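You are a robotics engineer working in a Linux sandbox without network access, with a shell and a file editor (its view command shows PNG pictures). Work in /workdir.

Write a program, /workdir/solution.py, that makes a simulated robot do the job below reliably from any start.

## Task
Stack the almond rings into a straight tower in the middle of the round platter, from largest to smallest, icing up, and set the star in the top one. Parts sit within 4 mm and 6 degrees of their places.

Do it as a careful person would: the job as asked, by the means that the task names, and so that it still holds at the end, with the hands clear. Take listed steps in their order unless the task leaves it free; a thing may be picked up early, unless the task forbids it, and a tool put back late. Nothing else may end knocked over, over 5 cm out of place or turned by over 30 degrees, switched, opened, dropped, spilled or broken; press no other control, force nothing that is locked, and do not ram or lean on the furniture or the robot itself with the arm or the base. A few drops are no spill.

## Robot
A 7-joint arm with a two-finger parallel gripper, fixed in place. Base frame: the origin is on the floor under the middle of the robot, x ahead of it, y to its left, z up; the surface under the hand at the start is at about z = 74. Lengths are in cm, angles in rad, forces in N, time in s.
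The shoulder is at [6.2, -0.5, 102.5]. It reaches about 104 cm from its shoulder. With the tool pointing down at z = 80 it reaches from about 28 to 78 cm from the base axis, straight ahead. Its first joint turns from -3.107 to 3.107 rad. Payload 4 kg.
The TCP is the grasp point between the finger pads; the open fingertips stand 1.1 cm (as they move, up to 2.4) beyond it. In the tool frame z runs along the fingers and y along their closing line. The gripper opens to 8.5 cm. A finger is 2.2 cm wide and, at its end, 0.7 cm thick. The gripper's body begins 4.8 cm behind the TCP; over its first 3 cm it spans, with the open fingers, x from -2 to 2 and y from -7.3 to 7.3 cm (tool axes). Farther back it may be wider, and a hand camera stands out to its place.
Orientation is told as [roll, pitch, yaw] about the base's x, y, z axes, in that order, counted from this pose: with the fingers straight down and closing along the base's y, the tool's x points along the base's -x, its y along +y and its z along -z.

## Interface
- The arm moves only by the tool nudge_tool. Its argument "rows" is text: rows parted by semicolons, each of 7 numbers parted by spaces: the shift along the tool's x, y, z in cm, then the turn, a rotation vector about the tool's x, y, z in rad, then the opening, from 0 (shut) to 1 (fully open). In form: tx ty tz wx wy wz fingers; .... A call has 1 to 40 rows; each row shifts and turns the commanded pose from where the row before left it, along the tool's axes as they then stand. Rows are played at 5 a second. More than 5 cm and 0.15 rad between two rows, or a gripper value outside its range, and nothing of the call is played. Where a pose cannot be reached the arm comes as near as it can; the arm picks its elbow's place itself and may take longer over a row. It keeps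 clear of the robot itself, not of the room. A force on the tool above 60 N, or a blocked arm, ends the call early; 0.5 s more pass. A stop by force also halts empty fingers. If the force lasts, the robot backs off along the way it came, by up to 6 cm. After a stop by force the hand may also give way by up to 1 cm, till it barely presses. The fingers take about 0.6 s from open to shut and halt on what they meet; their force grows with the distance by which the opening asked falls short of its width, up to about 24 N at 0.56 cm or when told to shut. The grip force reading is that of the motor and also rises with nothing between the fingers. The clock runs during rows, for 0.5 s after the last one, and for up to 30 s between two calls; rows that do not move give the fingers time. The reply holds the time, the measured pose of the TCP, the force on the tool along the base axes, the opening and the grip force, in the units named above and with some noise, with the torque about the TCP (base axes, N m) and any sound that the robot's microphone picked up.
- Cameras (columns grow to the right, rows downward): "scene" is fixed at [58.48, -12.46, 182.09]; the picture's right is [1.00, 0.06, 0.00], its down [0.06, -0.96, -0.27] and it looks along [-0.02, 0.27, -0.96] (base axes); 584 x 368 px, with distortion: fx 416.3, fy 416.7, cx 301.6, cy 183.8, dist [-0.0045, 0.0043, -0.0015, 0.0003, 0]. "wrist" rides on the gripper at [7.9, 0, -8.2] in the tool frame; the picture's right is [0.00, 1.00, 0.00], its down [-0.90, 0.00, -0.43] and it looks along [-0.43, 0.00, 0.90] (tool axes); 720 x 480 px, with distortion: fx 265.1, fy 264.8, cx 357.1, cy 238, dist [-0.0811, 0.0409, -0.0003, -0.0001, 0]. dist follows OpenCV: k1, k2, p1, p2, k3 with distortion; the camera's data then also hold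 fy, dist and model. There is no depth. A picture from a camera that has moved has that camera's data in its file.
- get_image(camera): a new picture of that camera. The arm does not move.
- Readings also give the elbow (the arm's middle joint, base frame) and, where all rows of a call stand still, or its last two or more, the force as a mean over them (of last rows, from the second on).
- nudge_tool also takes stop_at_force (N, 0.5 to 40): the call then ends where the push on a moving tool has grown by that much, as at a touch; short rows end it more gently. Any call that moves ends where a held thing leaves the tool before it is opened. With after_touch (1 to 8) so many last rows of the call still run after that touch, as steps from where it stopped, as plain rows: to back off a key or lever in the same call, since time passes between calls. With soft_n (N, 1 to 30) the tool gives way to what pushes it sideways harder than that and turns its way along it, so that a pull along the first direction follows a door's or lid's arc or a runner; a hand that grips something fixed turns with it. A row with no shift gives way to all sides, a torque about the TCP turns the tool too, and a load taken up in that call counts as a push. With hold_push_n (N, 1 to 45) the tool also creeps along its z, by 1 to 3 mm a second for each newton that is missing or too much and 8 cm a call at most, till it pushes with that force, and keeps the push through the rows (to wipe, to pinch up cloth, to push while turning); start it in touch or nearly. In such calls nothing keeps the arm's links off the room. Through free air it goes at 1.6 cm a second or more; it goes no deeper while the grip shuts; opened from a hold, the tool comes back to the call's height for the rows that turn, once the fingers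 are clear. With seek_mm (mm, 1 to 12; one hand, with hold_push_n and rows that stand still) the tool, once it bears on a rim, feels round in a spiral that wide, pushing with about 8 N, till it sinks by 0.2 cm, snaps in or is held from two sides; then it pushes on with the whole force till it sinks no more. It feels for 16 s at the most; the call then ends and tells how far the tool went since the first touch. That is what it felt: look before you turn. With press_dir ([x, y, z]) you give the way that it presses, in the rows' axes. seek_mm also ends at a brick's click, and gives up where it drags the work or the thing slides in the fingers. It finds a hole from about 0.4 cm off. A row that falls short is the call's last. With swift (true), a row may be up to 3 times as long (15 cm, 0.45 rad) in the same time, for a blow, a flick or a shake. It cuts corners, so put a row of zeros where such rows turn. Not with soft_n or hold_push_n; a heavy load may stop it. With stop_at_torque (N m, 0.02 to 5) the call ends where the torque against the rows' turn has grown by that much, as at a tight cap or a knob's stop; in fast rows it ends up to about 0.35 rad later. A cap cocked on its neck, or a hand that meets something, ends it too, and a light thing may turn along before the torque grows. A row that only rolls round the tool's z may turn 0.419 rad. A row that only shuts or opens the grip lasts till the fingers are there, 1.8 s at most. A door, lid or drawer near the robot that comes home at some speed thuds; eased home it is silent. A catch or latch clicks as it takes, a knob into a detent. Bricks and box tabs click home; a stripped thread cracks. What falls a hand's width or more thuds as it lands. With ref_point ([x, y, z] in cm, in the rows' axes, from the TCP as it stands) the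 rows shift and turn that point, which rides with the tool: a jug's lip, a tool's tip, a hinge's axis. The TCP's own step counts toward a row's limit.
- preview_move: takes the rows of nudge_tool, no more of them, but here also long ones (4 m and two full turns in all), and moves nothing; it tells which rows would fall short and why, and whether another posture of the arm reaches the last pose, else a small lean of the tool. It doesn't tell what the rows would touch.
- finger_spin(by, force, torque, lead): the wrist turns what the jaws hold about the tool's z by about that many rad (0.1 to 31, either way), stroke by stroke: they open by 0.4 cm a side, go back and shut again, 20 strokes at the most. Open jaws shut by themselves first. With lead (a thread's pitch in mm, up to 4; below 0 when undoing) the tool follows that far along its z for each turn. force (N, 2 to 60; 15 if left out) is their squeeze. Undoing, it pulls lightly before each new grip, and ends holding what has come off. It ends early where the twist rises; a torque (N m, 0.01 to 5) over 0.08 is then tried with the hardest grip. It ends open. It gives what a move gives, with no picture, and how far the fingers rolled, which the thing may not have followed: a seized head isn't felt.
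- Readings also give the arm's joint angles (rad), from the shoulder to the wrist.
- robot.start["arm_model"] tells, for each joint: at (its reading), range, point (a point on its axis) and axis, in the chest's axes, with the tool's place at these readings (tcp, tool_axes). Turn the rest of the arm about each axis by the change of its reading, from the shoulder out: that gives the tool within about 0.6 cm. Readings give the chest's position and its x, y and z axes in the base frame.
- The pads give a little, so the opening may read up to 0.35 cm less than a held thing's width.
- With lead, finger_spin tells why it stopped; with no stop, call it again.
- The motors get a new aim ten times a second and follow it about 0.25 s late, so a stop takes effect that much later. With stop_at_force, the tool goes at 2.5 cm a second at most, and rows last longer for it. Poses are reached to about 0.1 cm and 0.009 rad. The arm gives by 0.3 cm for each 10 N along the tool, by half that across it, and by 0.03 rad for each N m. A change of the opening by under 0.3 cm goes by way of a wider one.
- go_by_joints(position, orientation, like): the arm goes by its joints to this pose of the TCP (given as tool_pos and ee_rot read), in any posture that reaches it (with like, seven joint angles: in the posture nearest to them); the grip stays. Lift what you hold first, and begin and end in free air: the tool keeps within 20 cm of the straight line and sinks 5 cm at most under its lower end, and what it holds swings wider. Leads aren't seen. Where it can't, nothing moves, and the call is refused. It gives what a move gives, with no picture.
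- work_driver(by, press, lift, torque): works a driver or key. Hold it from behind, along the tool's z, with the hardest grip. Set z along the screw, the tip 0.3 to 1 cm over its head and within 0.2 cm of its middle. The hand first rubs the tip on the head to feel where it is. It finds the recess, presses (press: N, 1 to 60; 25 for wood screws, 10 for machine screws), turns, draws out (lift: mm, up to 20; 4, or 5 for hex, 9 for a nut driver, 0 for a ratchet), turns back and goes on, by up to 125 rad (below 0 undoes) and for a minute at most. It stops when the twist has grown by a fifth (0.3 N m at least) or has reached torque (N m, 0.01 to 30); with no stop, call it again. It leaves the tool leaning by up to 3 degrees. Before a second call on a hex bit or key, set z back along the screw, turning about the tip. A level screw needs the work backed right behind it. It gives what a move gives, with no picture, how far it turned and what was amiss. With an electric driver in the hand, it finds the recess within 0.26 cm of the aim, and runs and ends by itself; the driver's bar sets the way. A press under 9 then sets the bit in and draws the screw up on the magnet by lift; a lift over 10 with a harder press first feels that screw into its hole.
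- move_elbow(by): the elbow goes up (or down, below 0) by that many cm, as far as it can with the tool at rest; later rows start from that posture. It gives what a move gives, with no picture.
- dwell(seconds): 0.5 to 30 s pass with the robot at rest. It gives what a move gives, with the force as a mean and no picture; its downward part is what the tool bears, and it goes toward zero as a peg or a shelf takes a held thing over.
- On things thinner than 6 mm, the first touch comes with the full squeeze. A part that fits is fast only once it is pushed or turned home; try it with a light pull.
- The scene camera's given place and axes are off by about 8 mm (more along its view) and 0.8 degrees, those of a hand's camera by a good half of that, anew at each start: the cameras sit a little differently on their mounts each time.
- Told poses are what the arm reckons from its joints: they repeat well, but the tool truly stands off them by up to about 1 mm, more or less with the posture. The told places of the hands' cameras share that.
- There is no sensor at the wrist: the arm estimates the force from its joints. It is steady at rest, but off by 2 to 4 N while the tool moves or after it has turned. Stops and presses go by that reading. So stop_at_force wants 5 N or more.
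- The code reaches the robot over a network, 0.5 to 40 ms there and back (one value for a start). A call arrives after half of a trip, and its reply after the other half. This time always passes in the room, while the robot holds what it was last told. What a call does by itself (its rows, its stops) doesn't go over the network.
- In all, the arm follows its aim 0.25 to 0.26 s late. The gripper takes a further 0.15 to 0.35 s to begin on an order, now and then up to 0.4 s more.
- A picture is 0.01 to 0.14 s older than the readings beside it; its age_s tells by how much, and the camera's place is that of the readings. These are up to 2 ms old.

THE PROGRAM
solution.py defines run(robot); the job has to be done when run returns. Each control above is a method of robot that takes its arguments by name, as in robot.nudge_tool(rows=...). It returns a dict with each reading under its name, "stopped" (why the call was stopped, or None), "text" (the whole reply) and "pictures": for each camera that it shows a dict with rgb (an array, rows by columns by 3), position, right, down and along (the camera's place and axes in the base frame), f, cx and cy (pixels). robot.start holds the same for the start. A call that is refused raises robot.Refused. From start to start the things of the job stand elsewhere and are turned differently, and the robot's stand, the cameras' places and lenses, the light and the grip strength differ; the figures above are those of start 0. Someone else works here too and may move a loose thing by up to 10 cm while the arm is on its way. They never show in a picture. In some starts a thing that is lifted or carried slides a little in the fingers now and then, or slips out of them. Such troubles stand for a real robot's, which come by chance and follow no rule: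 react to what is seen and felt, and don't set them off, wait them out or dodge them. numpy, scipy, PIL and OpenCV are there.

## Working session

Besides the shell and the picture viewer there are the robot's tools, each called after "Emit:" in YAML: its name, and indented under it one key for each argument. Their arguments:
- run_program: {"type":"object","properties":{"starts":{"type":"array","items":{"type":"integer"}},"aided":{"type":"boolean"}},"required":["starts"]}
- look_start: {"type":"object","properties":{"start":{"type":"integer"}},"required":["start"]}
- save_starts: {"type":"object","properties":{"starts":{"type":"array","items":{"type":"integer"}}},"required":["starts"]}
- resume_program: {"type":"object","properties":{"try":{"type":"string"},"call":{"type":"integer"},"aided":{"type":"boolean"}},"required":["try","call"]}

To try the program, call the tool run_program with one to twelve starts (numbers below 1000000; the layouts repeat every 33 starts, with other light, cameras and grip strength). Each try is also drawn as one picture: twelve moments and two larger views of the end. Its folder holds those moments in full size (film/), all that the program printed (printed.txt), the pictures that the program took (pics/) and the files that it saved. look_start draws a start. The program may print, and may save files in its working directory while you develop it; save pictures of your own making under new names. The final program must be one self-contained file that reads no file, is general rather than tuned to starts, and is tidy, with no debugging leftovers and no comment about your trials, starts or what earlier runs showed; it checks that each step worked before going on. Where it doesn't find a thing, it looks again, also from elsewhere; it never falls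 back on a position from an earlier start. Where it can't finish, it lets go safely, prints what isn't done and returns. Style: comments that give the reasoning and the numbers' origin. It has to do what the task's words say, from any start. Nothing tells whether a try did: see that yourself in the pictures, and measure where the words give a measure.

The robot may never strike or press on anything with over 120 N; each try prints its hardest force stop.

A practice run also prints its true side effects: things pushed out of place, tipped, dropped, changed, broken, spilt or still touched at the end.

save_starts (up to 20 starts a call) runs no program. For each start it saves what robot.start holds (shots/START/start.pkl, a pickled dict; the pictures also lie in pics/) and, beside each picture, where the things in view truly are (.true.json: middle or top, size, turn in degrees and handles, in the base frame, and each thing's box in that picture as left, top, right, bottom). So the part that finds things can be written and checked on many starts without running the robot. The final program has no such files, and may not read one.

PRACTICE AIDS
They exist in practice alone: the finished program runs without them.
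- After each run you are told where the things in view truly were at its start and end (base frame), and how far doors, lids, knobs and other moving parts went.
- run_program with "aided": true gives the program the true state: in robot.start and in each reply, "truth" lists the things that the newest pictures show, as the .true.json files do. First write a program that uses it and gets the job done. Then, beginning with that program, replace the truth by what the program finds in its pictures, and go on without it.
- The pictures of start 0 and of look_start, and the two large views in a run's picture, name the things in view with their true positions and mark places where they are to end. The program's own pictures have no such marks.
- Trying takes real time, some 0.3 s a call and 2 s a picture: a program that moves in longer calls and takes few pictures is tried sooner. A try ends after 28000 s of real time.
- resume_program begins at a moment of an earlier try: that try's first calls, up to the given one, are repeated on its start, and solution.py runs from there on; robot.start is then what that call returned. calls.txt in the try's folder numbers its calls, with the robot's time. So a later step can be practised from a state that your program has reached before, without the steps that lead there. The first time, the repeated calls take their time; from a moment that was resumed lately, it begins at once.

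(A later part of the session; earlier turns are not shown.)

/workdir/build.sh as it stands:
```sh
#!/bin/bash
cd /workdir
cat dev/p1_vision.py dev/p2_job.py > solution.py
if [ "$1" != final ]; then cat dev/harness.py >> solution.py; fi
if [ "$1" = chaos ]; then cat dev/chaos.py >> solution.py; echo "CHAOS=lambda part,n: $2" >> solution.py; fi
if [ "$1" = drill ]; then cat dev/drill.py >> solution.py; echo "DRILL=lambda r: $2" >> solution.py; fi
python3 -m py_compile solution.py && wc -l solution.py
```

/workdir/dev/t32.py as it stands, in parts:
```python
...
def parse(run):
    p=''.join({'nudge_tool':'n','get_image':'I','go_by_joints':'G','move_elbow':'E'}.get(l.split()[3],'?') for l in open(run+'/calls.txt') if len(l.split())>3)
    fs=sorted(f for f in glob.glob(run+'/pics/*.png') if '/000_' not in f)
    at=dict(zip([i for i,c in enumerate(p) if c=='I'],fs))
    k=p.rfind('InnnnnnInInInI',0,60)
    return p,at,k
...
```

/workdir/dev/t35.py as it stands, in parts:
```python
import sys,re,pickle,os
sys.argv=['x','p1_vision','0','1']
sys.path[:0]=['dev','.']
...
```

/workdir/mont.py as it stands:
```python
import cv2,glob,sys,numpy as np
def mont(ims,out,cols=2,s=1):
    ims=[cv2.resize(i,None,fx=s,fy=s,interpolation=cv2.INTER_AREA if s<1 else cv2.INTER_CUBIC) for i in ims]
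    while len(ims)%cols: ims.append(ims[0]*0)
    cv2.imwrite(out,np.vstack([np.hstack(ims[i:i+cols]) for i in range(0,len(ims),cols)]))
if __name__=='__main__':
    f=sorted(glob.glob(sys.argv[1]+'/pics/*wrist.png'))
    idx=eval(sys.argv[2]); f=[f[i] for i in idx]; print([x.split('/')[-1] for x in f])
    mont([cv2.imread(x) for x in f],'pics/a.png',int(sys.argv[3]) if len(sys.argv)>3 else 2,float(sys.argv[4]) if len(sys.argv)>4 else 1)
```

```bash
cd /workdir && ./build.sh final && awk 'length>120' solution.py | wc -l && cp solution.py dev/v2_final_b.py && md5sum solution.py
```

```text
1551 solution.py
0
01e7b7ffb7f4d0f5d58a976cb81be25b  solution.py
```

Emit:
run_program:
  starts: [217,309,339,359,356,345,365,308,304,310,327,361]

```text
start 217: the program ran to its end; ended at 440 s after 248 calls; force stops 0; side effects: none; picture: runs/024_start217/film.png
truly, at the start (base frame, cm): cake platter middle [48.9, -1.0, 75.6], turned -89.0 degrees; almond ring middle [36.0, 34.2, 75.6], turned -89.0 degrees; almond ring middle [36.9, -21.3, 75.6], turned -52.0 degrees; almond ring middle [53.8, -37.1, 75.6], turned -15.0 degrees; almond ring middle [52.4, 18.1, 75.6], turned 22.0 degrees; almond ring middle [36.8, -37.8, 75.6], turned 59.0 degrees; almond ring middle [53.0, 34.1, 75.6], turned 96.0 degrees; almond ring middle [53.9, -19.9, 75.6], turned 133.0 degrees; almond ring middle [36.5, 17.5, 75.6], turned -85.0 degrees; almond ring middle [32.8, 4.6, 75.6], turned -153.0 degrees; almond ring middle [36.0, 34.2, 75.6], turned -116.0 degrees; almond ring middle [36.9, -21.3, 75.6], turned -79.0 degrees; almond ring middle [53.8, -37.1, 75.6], turned -42.0 degrees; almond ring middle [52.4, 18.1, 75.6], turned -5.0 degrees; star topper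 middle [33.1, -5.8, 77.6], turned 123.0 degrees; grey work board middle [44.4, -1.1, 74.5], turned -89.0 degrees
truly, at the end (base frame, cm): cake platter middle [48.9, -1.0, 75.6], turned -89.0 degrees; almond ring middle [49.0, -1.0, 76.8], turned -134.0 degrees; almond ring middle [48.9, -1.0, 78.0], turned -16.0 degrees; almond ring middle [48.9, -0.9, 79.2], turned 19.0 degrees; almond ring middle [49.0, -0.9, 80.4], turned 12.0 degrees; almond ring middle [49.0, -1.0, 81.6], turned 107.0 degrees; almond ring middle [48.9, -1.0, 82.8], turned 46.0 degrees; almond ring middle [48.9, -0.9, 84.0], turned 163.0 degrees; almond ring middle [49.0, -1.0, 85.2], turned -126.0 degrees; almond ring middle [48.9, -0.9, 86.4], turned -158.0 degrees; almond ring middle [49.0, -1.0, 87.6], turned -171.0 degrees; almond ring middle [49.0, -0.9, 88.8], turned -52.0 degrees; almond ring middle [49.0, -1.0, 90.0], turned -9.0 degrees; almond ring middle [49.0, -1.0, 91.2], turned -32.0 degrees; star topper middle [49.0, -1.0, 93.2], turned 91.0 degrees; grey work board middle [44.4, -1.1, 74.5], turned -89.0 degrees
All rings and the star are in place.

start 309: the program ran to its end; ended at 410 s after 241 calls; force stops 0; side effects: none; picture: runs/024_start309/film.png
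truly, at the start (base frame, cm): cake platter middle [53.0, 37.8, 75.6], turned -46.0 degrees; almond ring middle [19.7, 54.9, 75.6], turned -46.0 degrees; almond ring middle [58.0, 14.7, 75.6], turned -9.0 degrees; almond ring middle [81.1, 14.6, 75.6], turned 28.0 degrees; almond ring middle [42.6, 54.2, 75.6], turned 65.0 degrees; almond ring middle [69.1, 2.6, 75.6], turned 102.0 degrees; almond ring middle [32.2, 66.4, 75.6], turned 139.0 degrees; almond ring middle [69.5, 27.3, 75.6], turned 176.0 degrees; almond ring middle [30.4, 42.4, 75.6], turned -147.0 degrees; almond ring middle [37.4, 31.0, 75.6], turned -110.0 degrees; almond ring middle [19.7, 54.9, 75.6], turned -73.0 degrees; almond ring middle [58.0, 14.7, 75.6], turned -36.0 degrees; almond ring middle [81.1, 14.6, 75.6], turned 1.0 degrees; almond ring middle [42.6, 54.2, 75.6], turned 38.0 degrees; star topper middle [40.1, 18.7, 76.6], turned 95.0 degrees
truly, at the end (base frame, cm): cake platter middle [53.0, 37.8, 75.6], turned -46.0 degrees; almond ring middle [53.1, 37.9, 76.8], turned -66.0 degrees; almond ring middle [53.0, 37.7, 78.0], turned 14.0 degrees; almond ring middle [53.0, 37.8, 79.2], turned -9.0 degrees; almond ring middle [53.0, 37.9, 80.4], turned 46.0 degrees; almond ring middle [53.0, 37.9, 81.6], turned 144.0 degrees; almond ring middle [53.1, 37.9, 82.8], turned 132.0 degrees; almond ring middle [53.1, 37.8, 84.0], turned -170.0 degrees; almond ring middle [53.0, 37.8, 85.2], turned -179.0 degrees; almond ring middle [53.0, 37.8, 86.4], turned -118.0 degrees; almond ring middle [53.0, 37.8, 87.6], turned -114.0 degrees; almond ring middle [53.0, 37.9, 88.8], turned -18.0 degrees; almond ring middle [53.0, 37.9, 90.0], turned 27.0 degrees; almond ring middle [53.0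, 37.8, 91.2], turned 26.0 degrees; star topper middle [53.0, 37.8, 93.2], turned 133.0 degrees; grey work board middle [49.8, 34.7, 74.5], turned -46.0 degrees
All rings and the star are in place.

start 339: the program ran to its end; ended at 409 s after 237 calls; force stops 0; side effects: none; picture: runs/024_start339/film.png
truly, at the start (base frame, cm): cake platter middle [58.1, 25.6, 75.6], turned -44.0 degrees; almond ring middle [24.3, 41.8, 75.6], turned -44.0 degrees; almond ring middle [63.7, 2.7, 75.6], turned -7.0 degrees; almond ring middle [86.8, 3.2, 75.6], turned 30.0 degrees; almond ring middle [47.3, 41.8, 75.6], turned 67.0 degrees; almond ring middle [75.2, -9.1, 75.6], turned 104.0 degrees; almond ring middle [36.5, 53.6, 75.6], turned 141.0 degrees; almond ring middle [74.8, 15.6, 75.6], turned 178.0 degrees; almond ring middle [35.4, 29.6, 75.6], turned -145.0 degrees; almond ring middle [42.6, 18.4, 75.6], turned -108.0 degrees; almond ring middle [24.3, 41.8, 75.6], turned -71.0 degrees; almond ring middle [63.7, 2.7, 75.6], turned -34.0 degrees; almond ring middle [86.8, 3.2, 75.6], turned 3.0 degrees; almond ring middle [47.3, 41.8, 75.6], turned 40.0 degrees; star topper middle [51.6, 10.3, 77.6], turned -44.0 degrees; grey work board middle [55.0, 22.4, 74.5], turned -44.0 degrees
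truly, at the end (base frame, cm): cake platter middle [58.1, 25.6, 75.6], turned -44.0 degrees; almond ring middle [58.2, 25.6, 76.8], turned -90.0 degrees; almond ring middle [58.1, 25.7, 78.0], turned 22.0 degrees; almond ring middle [58.1, 25.6, 79.2], turned 40.0 degrees; almond ring middle [58.2, 25.7, 80.4], turned 42.0 degrees; almond ring middle [58.2, 25.7, 81.6], turned 146.0 degrees; almond ring middle [58.1, 25.7, 82.8], turned 103.0 degrees; almond ring middle [58.2, 25.7, 84.0], turned 178.0 degrees; almond ring middle [58.2, 25.7, 85.2], turned -162.0 degrees; almond ring middle [58.1, 25.7, 86.4], turned -116.0 degrees; almond ring middle [58.1, 25.7, 87.6], turned -111.0 degrees; almond ring middle [58.1, 25.7, 88.8], turned -18.0 degrees; almond ring middle [58.1, 25.6, 90.0], turned 30.0 degrees; almond ring middle [58.1, 25.6, 91.2], turned 26.0 degrees; star topper middle [58.2, 25.6, 93.2], turned -45.0 degrees; grey work board middle [55.0, 22.4, 74.5], turned -44.0 degrees
All rings and the star are in place.

start 359: the program ran to its end; ended at 422 s after 237 calls; force stops 0; side effects: none; picture: runs/024_start359/film.png
truly, at the start (base frame, cm): cake platter middle [52.8, 24.6, 75.6], turned -44.0 degrees; almond ring middle [19.0, 40.8, 75.6], turned -44.0 degrees; almond ring middle [58.4, 1.7, 75.6], turned -7.0 degrees; almond ring middle [81.5, 2.2, 75.6], turned 30.0 degrees; almond ring middle [42.0, 40.7, 75.6], turned 67.0 degrees; almond ring middle [72.8, -14.2, 75.6], turned 85.0 degrees; almond ring middle [31.2, 52.6, 75.6], turned 141.0 degrees; almond ring middle [69.6, 14.5, 75.6], turned 178.0 degrees; almond ring middle [30.1, 28.5, 75.6], turned -145.0 degrees; almond ring middle [37.4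, 17.3, 75.6], turned -108.0 degrees; almond ring middle [19.0, 40.8, 75.6], turned -71.0 degrees; almond ring middle [58.4, 1.7, 75.6], turned -34.0 degrees; almond ring middle [81.5, 2.2, 75.6], turned 3.0 degrees; almond ring middle [42.0, 40.7, 75.6], turned 40.0 degrees; star topper middle [44.8, 10.6, 77.6], turned -106.0 degrees; grey work board middle [49.7, 21.4, 74.5], turned -44.0 degrees
truly, at the end (base frame, cm): cake platter middle [52.8, 24.6, 75.6], turned -44.0 degrees; almond ring middle [52.9, 24.6, 76.8], turned -84.0 degrees; almond ring middle [52.8, 24.5, 78.0], turned 20.0 degrees; almond ring middle [52.9, 24.6, 79.2], turned -12.0 degrees; almond ring middle [52.9, 24.6, 80.4], turned 44.0 degrees; almond ring middle [52.9, 24.6, 81.6], turned 128.0 degrees; almond ring middle [52.8, 24.6, 82.8], turned 105.0 degrees; almond ring middle [52.8, 24.6, 84.0], turned -167.0 degrees; almond ring middle [52.9, 24.6, 85.2], turned -175.0 degrees; almond ring middle [52.8, 24.6, 86.4], turned -113.0 degrees; almond ring middle [52.9, 24.6, 87.6], turned -111.0 degrees; almond ring middle [52.9, 24.7, 88.8], turned -2.0 degrees; almond ring middle [52.8, 24.6, 90.0], turned 31.0 degrees; almond ring middle [52.8, 24.6, 91.2], turned 11.0 degrees; star topper middle [52.8, 24.6, 93.2], turned -44.0 degrees; grey work board middle [49.7, 21.4, 74.5], turned -44.0 degrees
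All rings and the star are in place.

start 356: the program ran to its end; ended at 493 s after 272 calls; force stops 0; side effects: none; picture: runs/024_start356/film.png
truly, at the start (base frame, cm): cake platter middle [49.5, 35.4, 75.6], turned -45.0 degrees; almond ring middle [15.9, 52.0, 75.6], turned -45.0 degrees; almond ring middle [54.8, 12.4, 75.6], turned -8.0 degrees; almond ring middle [77.9, 12.6, 75.6], turned 29.0 degrees; almond ring middle [38.9, 51.6, 75.6], turned 66.0 degrees; almond ring middle [71.3, -4.6, 75.6], turned 158.0 degrees; almond ring middle [31.2, 64.9, 75.6], turned -43.0 degrees; almond ring middle [67.7, 26.5, 75.6], turned 29.0 degrees; almond ring middle [26.9, 39.6, 75.6], turned -146.0 degrees; almond ring middle [33.9, 28.3, 75.6], turned -109.0 degrees; almond ring middle [15.9, 52.0, 75.6], turned -72.0 degrees; almond ring middle [54.8, 12.4, 75.6], turned -35.0 degrees; almond ring middle [77.9, 12.6, 75.6], turned 2.0 degrees; almond ring middle [38.9, 51.6, 75.6], turned 39.0 degrees; star topper middle [40.2, 19.9, 77.6], turned -146.0 degrees; grey work board middle [46.3, 32.2, 74.5], turned -45.0 degrees
truly, at the end (base frame, cm): cake platter middle [49.5, 35.4, 75.6], turned -45.0 degrees; almond ring middle [49.6, 35.4, 76.8], turned -80.0 degrees; almond ring middle [49.5, 35.4, 78.0], turned 14.0 degrees; almond ring middle [49.5, 35.4, 79.2], turned 21.0 degrees; almond ring middle [49.5, 35.5, 80.4], turned 48.0 degrees; almond ring middle [49.5, 35.4, 81.6], turned -155.0 degrees; almond ring middle [49.5, 35.4, 82.8], turned -75.0 degrees; almond ring middle [49.4, 35.4, 84.0], turned 42.0 degrees; almond ring middle [49.5, 35.5, 85.2], turned -161.0 degrees; almond ring middle [49.5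, 35.5, 86.4], turned -106.0 degrees; almond ring middle [49.5, 35.4, 87.6], turned -128.0 degrees; almond ring middle [49.5, 35.5, 88.8], turned -2.0 degrees; almond ring middle [49.5, 35.4, 90.0], turned 28.0 degrees; almond ring middle [49.6, 35.4, 91.2], turned 27.0 degrees; star topper middle [49.6, 35.4, 93.2], turned 135.0 degrees; grey work board middle [46.3, 32.2, 74.5], turned -45.0 degrees
All rings and the star are in place.

start 345: the program ran to its end; ended at 430 s after 256 calls; force stops 0; side effects: none; picture: runs/024_start345/film.png
truly, at the start (base frame, cm): cake platter middle [56.6, 35.4, 75.6], turned -45.0 degrees; almond ring middle [23.0, 52.0, 75.6], turned -45.0 degrees; almond ring middle [61.9, 12.4, 75.6], turned -8.0 degrees; almond ring middle [85.0, 12.6, 75.6], turned 29.0 degrees; almond ring middle [45.9, 51.6, 75.6], turned 66.0 degrees; almond ring middle [73.2, 0.4, 75.6], turned 103.0 degrees; almond ring middle [37.8, 64.6, 75.6], turned 40.0 degrees; almond ring middle [73.2, 25.1, 75.6], turned 177.0 degrees; almond ring middle [33.9, 39.6, 75.6], turned -146.0 degrees; almond ring middle [41.0, 28.3, 75.6], turned -109.0 degrees; almond ring middle [23.0, 52.0, 75.6], turned -72.0 degrees; almond ring middle [61.9, 12.4, 75.6], turned -35.0 degrees; almond ring middle [85.0, 12.6, 75.6], turned 2.0 degrees; almond ring middle [45.9, 51.6, 75.6], turned 39.0 degrees; star topper middle [47.3, 19.5, 77.6], turned -87.0 degrees; grey work board middle [53.4, 32.2, 74.5], turned -45.0 degrees
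truly, at the end (base frame, cm): cake platter middle [58.5, 29.0, 75.6], turned -47.0 degrees; almond ring middle [58.5, 29.1, 76.8], turned -92.0 degrees; almond ring middle [58.6, 29.1, 78.0], turned 8.0 degrees; almond ring middle [58.5, 29.1, 79.2], turned 35.0 degrees; almond ring middle [58.5, 29.1, 80.4], turned 45.0 degrees; almond ring middle [58.5, 29.1, 81.6], turned 130.0 degrees; almond ring middle [58.5, 29.1, 82.8], turned 43.0 degrees; almond ring middle [58.5, 29.1, 84.0], turned 163.0 degrees; almond ring middle [58.5, 29.0, 85.2], turned -178.0 degrees; almond ring middle [58.6, 29.1, 86.4], turned -118.0 degrees; almond ring middle [58.5, 29.1, 87.6], turned -113.0 degrees; almond ring middle [58.6, 29.1, 88.8], turned -18.0 degrees; almond ring middle [58.5, 29.1, 90.0], turned 29.0 degrees; almond ring middle [58.5, 29.1, 91.2], turned 10.0 degrees; star topper middle [58.5, 29.1, 93.2], turned -45.0 degrees; grey work board middle [53.4, 32.2, 74.5], turned -45.0 degrees
All rings and the star are in place.

start 365: the program ran to its end; ended at 410 s after 240 calls; force stops 0; side effects: none; picture: runs/024_start365/film.png
truly, at the start (base frame, cm): cake platter middle [40.3, 35.7, 75.6], turned -46.0 degrees; almond ring middle [7.1, 53.0, 75.6], turned -46.0 degrees; almond ring middle [45.2, 12.6, 75.6], turned -9.0 degrees; almond ring middle [68.3, 12.3, 75.6], turned 28.0 degrees; almond ring middle [30.1, 52.1, 75.6], turned 65.0 degrees; almond ring middle [61.3, -6.9, 75.4], turned -127.0 degrees; almond ring middle [19.7, 64.4, 75.6], turned 139.0 degrees; almond ring middle [57.7, 26.5, 75.6], turned -74.0 degrees; almond ring middle [17.8, 40.4, 75.6], turned -147.0 degrees; almond ring middle [24.6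, 28.9, 75.6], turned -110.0 degrees; almond ring middle [7.1, 53.0, 75.6], turned -73.0 degrees; almond ring middle [45.2, 12.6, 75.6], turned -36.0 degrees; almond ring middle [68.3, 12.3, 75.6], turned 1.0 degrees; almond ring middle [30.1, 52.1, 75.6], turned 38.0 degrees; star topper middle [29.5, 18.3, 77.6], turned 178.0 degrees; grey work board middle [37.1, 32.5, 74.5], turned -46.0 degrees
truly, at the end (base frame, cm): cake platter middle [40.3, 35.7, 75.6], turned -46.0 degrees; almond ring middle [40.4, 35.7, 76.8], turned -88.0 degrees; almond ring middle [40.3, 35.7, 78.0], turned 12.0 degrees; almond ring middle [40.3, 35.7, 79.2], turned 66.0 degrees; almond ring middle [40.3, 35.7, 80.4], turned 44.0 degrees; almond ring middle [40.4, 35.6, 81.6], turned -108.0 degrees; almond ring middle [40.4, 35.7, 82.8], turned 107.0 degrees; almond ring middle [40.4, 35.7, 84.0], turned -57.0 degrees; almond ring middle [40.4, 35.7, 85.2], turned -177.0 degrees; almond ring middle [40.4, 35.7, 86.4], turned -89.0 degrees; almond ring middle [40.3, 35.7, 87.6], turned -115.0 degrees; almond ring middle [40.4, 35.6, 88.8], turned -4.0 degrees; almond ring middle [40.3, 35.7, 90.0], turned 28.0 degrees; almond ring middle [40.4, 35.6, 91.2], turned 30.0 degrees; star topper middle [40.3, 35.5, 93.2], turned 134.0 degrees; grey work board middle [37.1, 32.5, 74.5], turned -46.0 degrees
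All rings and the star are in place.

start 308: the program ran to its end; ended at 408 s after 239 calls; force stops 0; side effects: none; picture: runs/024_start308/film.png
truly, at the start (base frame, cm): cake platter middle [55.0, 36.5, 75.6], turned -45.0 degrees; almond ring middle [21.5, 53.4, 75.6], turned -45.0 degrees; almond ring middle [60.1, 13.5, 75.6], turned -8.0 degrees; almond ring middle [83.2, 13.6, 75.6], turned 29.0 degrees; almond ring middle [44.5, 52.9, 75.6], turned 66.0 degrees; almond ring middle [71.3, 1.4, 75.6], turned 103.0 degrees; almond ring middle [34.0, 65.0, 75.6], turned 140.0 degrees; almond ring middle [71.5, 26.2, 75.6], turned 177.0 degrees; almond ring middle [32.4, 41.0, 75.6], turned -146.0 degrees; almond ring middle [39.4, 29.6, 75.6], turned -109.0 degrees; almond ring middle [21.5, 53.4, 75.6], turned -72.0 degrees; almond ring middle [60.1, 13.5, 75.6], turned -35.0 degrees; almond ring middle [83.2, 13.6, 75.6], turned 2.0 degrees; almond ring middle [44.5, 52.9, 75.6], turned 39.0 degrees; star topper middle [48.9, 24.6, 77.6], turned -133.0 degrees
truly, at the end (base frame, cm): cake platter middle [55.0, 36.5, 75.6], turned -45.0 degrees; almond ring middle [55.1, 36.6, 76.8], turned -69.0 degrees; almond ring middle [54.9, 36.6, 78.0], turned 16.0 degrees; almond ring middle [55.0, 36.6, 79.2], turned 35.0 degrees; almond ring middle [55.0, 36.6, 80.4], turned 44.0 degrees; almond ring middle [55.0, 36.6, 81.6], turned 148.0 degrees; almond ring middle [55.1, 36.6, 82.8], turned 116.0 degrees; almond ring middle [55.0, 36.6, 84.0], turned 179.0 degrees; almond ring middle [55.1, 36.6, 85.2], turned -166.0 degrees; almond ring middle [55.0, 36.6, 86.4], turned -115.0 degrees; almond ring middle [55.0,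 36.6, 87.6], turned -113.0 degrees; almond ring middle [55.1, 36.7, 88.8], turned -18.0 degrees; almond ring middle [55.0, 36.5, 90.0], turned 22.0 degrees; almond ring middle [55.0, 36.6, 91.2], turned 26.0 degrees; star topper middle [55.1, 36.6, 93.2], turned 134.0 degrees; grey work board middle [51.8, 33.4, 74.5], turned -45.0 degrees
All rings and the star are in place.

start 304: the program ran to its end; ended at 407 s after 241 calls; force stops 0; side effects: none; picture: runs/024_start304/film.png
truly, at the start (base frame, cm): cake platter middle [45.9, 38.9, 75.6], turned -45.0 degrees; almond ring middle [12.4, 55.5, 75.6], turned -45.0 degrees; almond ring middle [51.3, 15.9, 75.6], turned -8.0 degrees; almond ring middle [74.4, 16.2, 75.6], turned 29.0 degrees; almond ring middle [35.3, 55.2, 75.6], turned 66.0 degrees; almond ring middle [62.6, 3.9, 75.6], turned 103.0 degrees; almond ring middle [24.7, 67.2, 75.6], turned 140.0 degrees; almond ring middle [62.6, 28.7, 75.6], turned 177.0 degrees; almond ring middle [20.8, 43.8, 75.6], turned 50.0 degrees; almond ring middle [30.4, 31.8, 75.6], turned -109.0 degrees; almond ring middle [12.4, 55.5, 75.6], turned -72.0 degrees; almond ring middle [51.3, 15.9, 75.6], turned -35.0 degrees; almond ring middle [74.4, 16.2, 75.6], turned 2.0 degrees; almond ring middle [35.3, 55.2, 75.6], turned 39.0 degrees; star topper middle [38.0, 26.0, 77.6], turned 146.0 degrees; grey work board middle [42.8, 35.7, 74.5], turned -45.0 degrees
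truly, at the end (base frame, cm): cake platter middle [45.9, 38.9, 75.6], turned -45.0 degrees; almond ring middle [45.9, 38.9, 76.8], turned -87.0 degrees; almond ring middle [46.0, 38.9, 78.0], turned 15.0 degrees; almond ring middle [46.0, 38.9, 79.2], turned 53.0 degrees; almond ring middle [46.0, 38.9, 80.4], turned 43.0 degrees; almond ring middle [46.0, 38.9, 81.6], turned 145.0 degrees; almond ring middle [46.0, 38.9, 82.8], turned 102.0 degrees; almond ring middle [46.0, 38.9, 84.0], turned -166.0 degrees; almond ring middle [45.9, 38.9, 85.2], turned 15.0 degrees; almond ring middle [46.0, 39.0, 86.4], turned -117.0 degrees; almond ring middle [45.9, 38.9, 87.6], turned -113.0 degrees; almond ring middle [46.0, 39.0, 88.8], turned -3.0 degrees; almond ring middle [46.0, 38.9, 90.0], turned 28.0 degrees; almond ring middle [45.9, 39.0, 91.2], turned 26.0 degrees; star topper middle [45.9, 39.0, 93.2], turned 134.0 degrees; grey work board middle [42.8, 35.7, 74.5], turned -45.0 degrees
All rings and the star are in place.

start 310: the program ran to its end; ended at 398 s after 237 calls; force stops 0; side effects: none; picture: runs/024_start310/film.png
truly, at the start (base frame, cm): cake platter middle [55.4, 34.5, 75.6], turned -45.0 degrees; almond ring middle [21.8, 51.1, 75.6], turned -45.0 degrees; almond ring middle [60.7, 11.5, 75.6], turned -8.0 degrees; almond ring middle [83.9, 11.7, 75.6], turned 29.0 degrees; almond ring middle [44.8, 50.7, 75.6], turned 66.0 degrees; almond ring middle [77.0, -3.5, 75.6], turned -41.0 degrees; almond ring middle [34.2, 62.7, 75.6], turned 140.0 degrees; almond ring middle [72.0, 24.2, 75.6], turned 177.0 degrees; almond ring middle [32.7, 40.5, 75.6], turned 56.0 degrees; almond ring middle [39.9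, 27.4, 75.6], turned -109.0 degrees; almond ring middle [21.8, 51.1, 75.6], turned -72.0 degrees; almond ring middle [60.7, 11.5, 75.6], turned -35.0 degrees; almond ring middle [83.9, 11.7, 75.6], turned 2.0 degrees; almond ring middle [44.8, 50.7, 75.6], turned 39.0 degrees; star topper middle [42.1, 15.6, 76.6], turned -113.0 degrees; grey work board middle [52.2, 31.3, 74.5], turned -45.0 degrees
truly, at the end (base frame, cm): cake platter middle [55.4, 34.5, 75.6], turned -45.0 degrees; almond ring middle [55.5, 34.5, 76.8], turned -69.0 degrees; almond ring middle [55.4, 34.5, 78.0], turned 23.0 degrees; almond ring middle [55.5, 34.5, 79.2], turned 22.0 degrees; almond ring middle [55.5, 34.5, 80.4], turned 44.0 degrees; almond ring middle [55.4, 34.5, 81.6], turned -8.0 degrees; almond ring middle [55.5, 34.5, 82.8], turned 102.0 degrees; almond ring middle [55.4, 34.6, 84.0], turned -179.0 degrees; almond ring middle [55.4, 34.5, 85.2], turned 27.0 degrees; almond ring middle [55.5, 34.5, 86.4], turned -117.0 degrees; almond ring middle [55.4, 34.6, 87.6], turned -112.0 degrees; almond ring middle [55.4, 34.6, 88.8], turned -17.0 degrees; almond ring middle [55.5, 34.4, 90.0], turned 29.0 degrees; almond ring middle [55.4, 34.6, 91.2], turned 26.0 degrees; star topper middle [55.4, 34.6, 93.2], turned -45.0 degrees; grey work board middle [52.2, 31.3, 74.5], turned -45.0 degrees
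All rings and the star are in place.

start 327: the program ran to its end; ended at 424 s after 255 calls; force stops 0; side effects: none; picture: runs/024_start327/film.png
truly, at the start (base frame, cm): cake platter middle [53.9, 36.7, 75.6], turned -45.0 degrees; almond ring middle [20.3, 53.2, 75.6], turned -45.0 degrees; almond ring middle [59.3, 13.7, 75.6], turned -8.0 degrees; almond ring middle [82.4, 14.0, 75.6], turned 29.0 degrees; almond ring middle [43.3, 52.9, 75.6], turned 66.0 degrees; almond ring middle [70.7, 1.7, 75.6], turned 103.0 degrees; almond ring middle [32.6, 64.9, 75.6], turned 140.0 degrees; almond ring middle [70.6, 26.5, 75.6], turned 177.0 degrees; almond ring middle [30.8, 42.6, 75.6], turned -84.0 degrees; almond ring middle [38.4, 29.5, 75.6], turned -109.0 degrees; almond ring middle [20.3, 53.2, 75.6], turned -72.0 degrees; almond ring middle [59.3, 13.7, 75.6], turned -35.0 degrees; almond ring middle [82.4, 14.0, 75.6], turned 2.0 degrees; almond ring middle [43.3, 52.9, 75.6], turned 39.0 degrees; star topper middle [40.3, 18.8, 76.6], turned -43.0 degrees; grey work board middle [50.8, 33.5, 74.5], turned -45.0 degrees
truly, at the end (base frame, cm): cake platter middle [53.9, 36.7, 75.6], turned -45.0 degrees; almond ring middle [54.0, 36.7, 76.8], turned -67.0 degrees; almond ring middle [53.9, 36.6, 78.0], turned 1.0 degrees; almond ring middle [53.9, 36.7, 79.2], turned 24.0 degrees; almond ring middle [54.0, 36.7, 80.4], turned 48.0 degrees; almond ring middle [54.0, 36.7, 81.6], turned 152.0 degrees; almond ring middle [54.0, 36.7, 82.8], turned 96.0 degrees; almond ring middle [54.0, 36.7, 84.0], turned -168.0 degrees; almond ring middle [54.0, 36.7, 85.2], turned -110.0 degrees; almond ring middle [54.0,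 36.7, 86.4], turned -116.0 degrees; almond ring middle [54.0, 36.7, 87.6], turned -111.0 degrees; almond ring middle [54.0, 36.7, 88.8], turned -16.0 degrees; almond ring middle [53.9, 36.7, 90.0], turned 30.0 degrees; almond ring middle [53.9, 36.7, 91.2], turned 27.0 degrees; star topper middle [53.9, 36.7, 93.2], turned -44.0 degrees; grey work board middle [50.8, 33.5, 74.5], turned -45.0 degrees
All rings and the star are in place.

start 361: the program ran to its end; ended at 422 s after 245 calls; force stops 0; side effects: none; picture: runs/024_start361/film.png
truly, at the start (base frame, cm): cake platter middle [50.4, -21.4, 75.6], turned -89.0 degrees; almond ring middle [38.1, 13.9, 75.6], turned -89.0 degrees; almond ring middle [38.1, -41.6, 75.6], turned -52.0 degrees; almond ring middle [54.7, -57.6, 75.6], turned -15.0 degrees; almond ring middle [54.2, -2.4, 75.6], turned 22.0 degrees; almond ring middle [37.4, -64.3, 75.6], turned -166.0 degrees; almond ring middle [55.1, 13.6, 75.6], turned 96.0 degrees; almond ring middle [55.1, -40.4, 75.6], turned 133.0 degrees; almond ring middle [37.2, -2.6, 75.6], turned 170.0 degrees; almond ring middle [34.8, -18.5, 75.6], turned -103.0 degrees; almond ring middle [38.1, 13.9, 75.6], turned -116.0 degrees; almond ring middle [38.1, -41.6, 75.6], turned -79.0 degrees; almond ring middle [54.7, -57.6, 75.6], turned -42.0 degrees; almond ring middle [54.2, -2.4, 75.6], turned -5.0 degrees; star topper middle [34.9, -27.6, 77.6], turned -89.0 degrees; grey work board middle [45.9, -21.5, 74.5], turned -89.0 degrees
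truly, at the end (base frame, cm): cake platter middle [50.4, -21.4, 75.6], turned -89.0 degrees; almond ring middle [50.5, -21.5, 76.8], turned -140.0 degrees; almond ring middle [50.5, -21.5, 78.0], turned -35.0 degrees; almond ring middle [50.5, -21.4, 79.2], turned -63.0 degrees; almond ring middle [50.4, -21.5, 80.4], turned 9.0 degrees; almond ring middle [50.5, -21.4, 81.6], turned -147.0 degrees; almond ring middle [50.4, -21.5, 82.8], turned 47.0 degrees; almond ring middle [50.4, -21.4, 84.0], turned 149.0 degrees; almond ring middle [50.4, -21.5, 85.2], turned 133.0 degrees; almond ring middle [50.4, -21.5, 86.4], turned -59.0 degrees; almond ring middle [50.4, -21.4, 87.6], turned -167.0 degrees; almond ring middle [50.5, -21.6, 88.8], turned -54.0 degrees; almond ring middle [50.4, -21.5, 90.0], turned -24.0 degrees; almond ring middle [50.5, -21.5, 91.2], turned -34.0 degrees; star topper middle [50.4, -21.5, 93.2], turned -90.0 degrees; grey work board middle [45.9, -21.5, 74.5], turned -89.0 degrees
All rings and the star are in place.
```

```bash
cd /workdir && md5sum solution.py runs/024_start361/solution.py && for s in 217 309 339 359 356 345 365 308 304 310 327 361; do python3 - $s <<'E'
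import sys
s=sys.argv[1]
p=''.join({'nudge_tool':'n','get_image':'I','go_by_joints':'G','move_elbow':'E'}.get(l.split()[3],'?') for l in open(f'runs/024_start{s}/calls.txt') if len(l.split())>3)
print(s,p.replace('nInnnnnInInnnnI','.'))
E
done; python3 mont.py runs/024_start345 "[2,3,4,5,6,8]" 3 0.55
```

```text
01e7b7ffb7f4d0f5d58a976cb81be25b  solution.py
01e7b7ffb7f4d0f5d58a976cb81be25b  runs/024_start361/solution.py
217 GIInInnnnnnInInInInInI..nInInI...nInnnnnnI.........n
309 GIInInnnnnnInInInInI..nInInI......nI......n
339 GIInInnnnnnInInInInI..nInInI............n
359 GIInInnnnnnInInInInI..nInInI............n
356 GIInInnnnnnInInInInI..nInInI.....nInnnnnnnnInInInInInI.E.nInnnnnnnnI....nI.n
345 GIInInnnnnnInInInIIInInnnnnnInInInInI..nInInI..........nI..n
365 GIInInnnnnnInInInInI..nInInI..nInnnnnnInInnnnI........nI.n
308 GIInInnnnnnInInInInI..nInInI...........nInnnnnInInInnnnIn
304 GIInInnnnnnInInInInI..nInInI...nInI.........n
310 GIInInnnnnnInInInInI..nInInI............n
327 GIInInnnnnnInInInInI..nInInI...nInnnnnn...nInnnnnnnI......n
361 GIInInnnnnnInInInInInI..nInInI.......nInI....nI.n
['006_wrist.png', '016_wrist.png', '018_wrist.png', '021_wrist.png', '023_wrist.png', '027_wrist.png']
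```

View /workdir/pics/a.png

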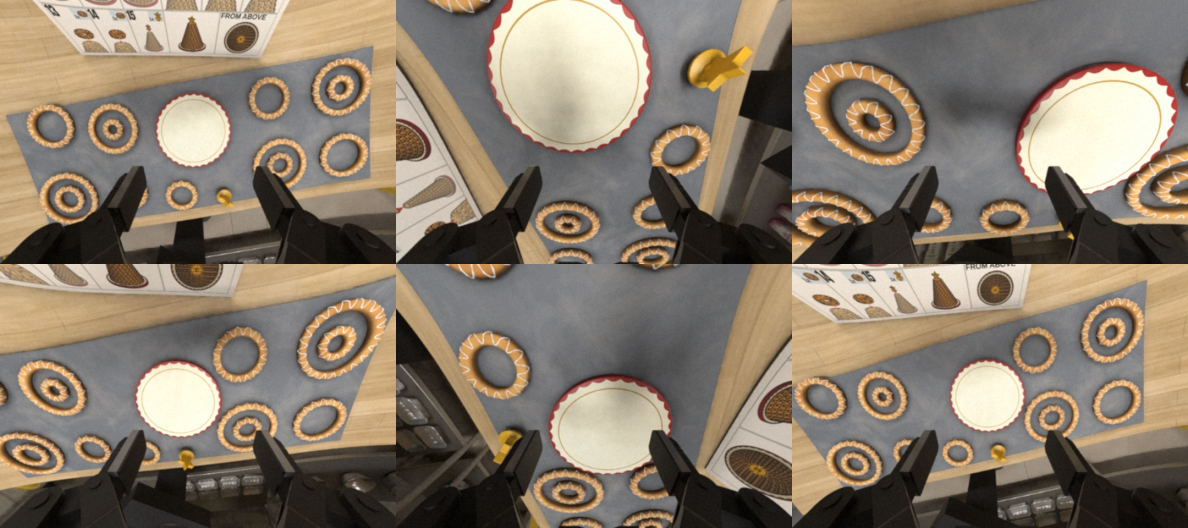

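```bash
cd /workdir && cat > dev/t40.py <<'E'
import sys,re
runs=sys.argv[1:]; sys.argv=['x','p1_vision','0','1']
sys.path[:0]=['dev','.']
from t32 import *
from mont import mont
ims=[]
for run in runs:
    p,at,k=parse(run); T=[float(l.split()[1]) for l in open(run+'/calls.txt') if len(l.split())>3]
    for m in re.finditer('I(?=(n{6,}I))',p):
        a=m.start(); b=a+len(m.group(1))
        if a<k+13: continue
        print(run[-3:],'calls',a,b,'durations',np.diff(T[a:b]).round(1))
        ims+=[cv2.putText(cv2.imread(at[i])[40:400,120:600].copy(),f'{run[-3:]} {i}',(5,30),0,1,(0,0,255),2) for i in (a,b)]
mont(ims,'pics/a.png',4,0.62)
E
python3 dev/t40.py runs/024_start356 runs/024_start327 runs/024_start217
```

```text
356 calls 132 141 durations [2.9 4.  1.1 1.6 2.  1.1 1.6 2.5]
356 calls 184 193 durations [2.1 4.  1.7 1.5 2.5 1.5 1.5 1.4]
327 calls 102 110 durations [3.4 4.  1.2 1.5 1.1 1.1 1.9]
327 calls 155 163 durations [3.2 4.  1.1 1.5 1.3 1.5 1.7]
217 calls 104 111 durations [2.8 4.  1.1 1.4 1.5 1.8]
```

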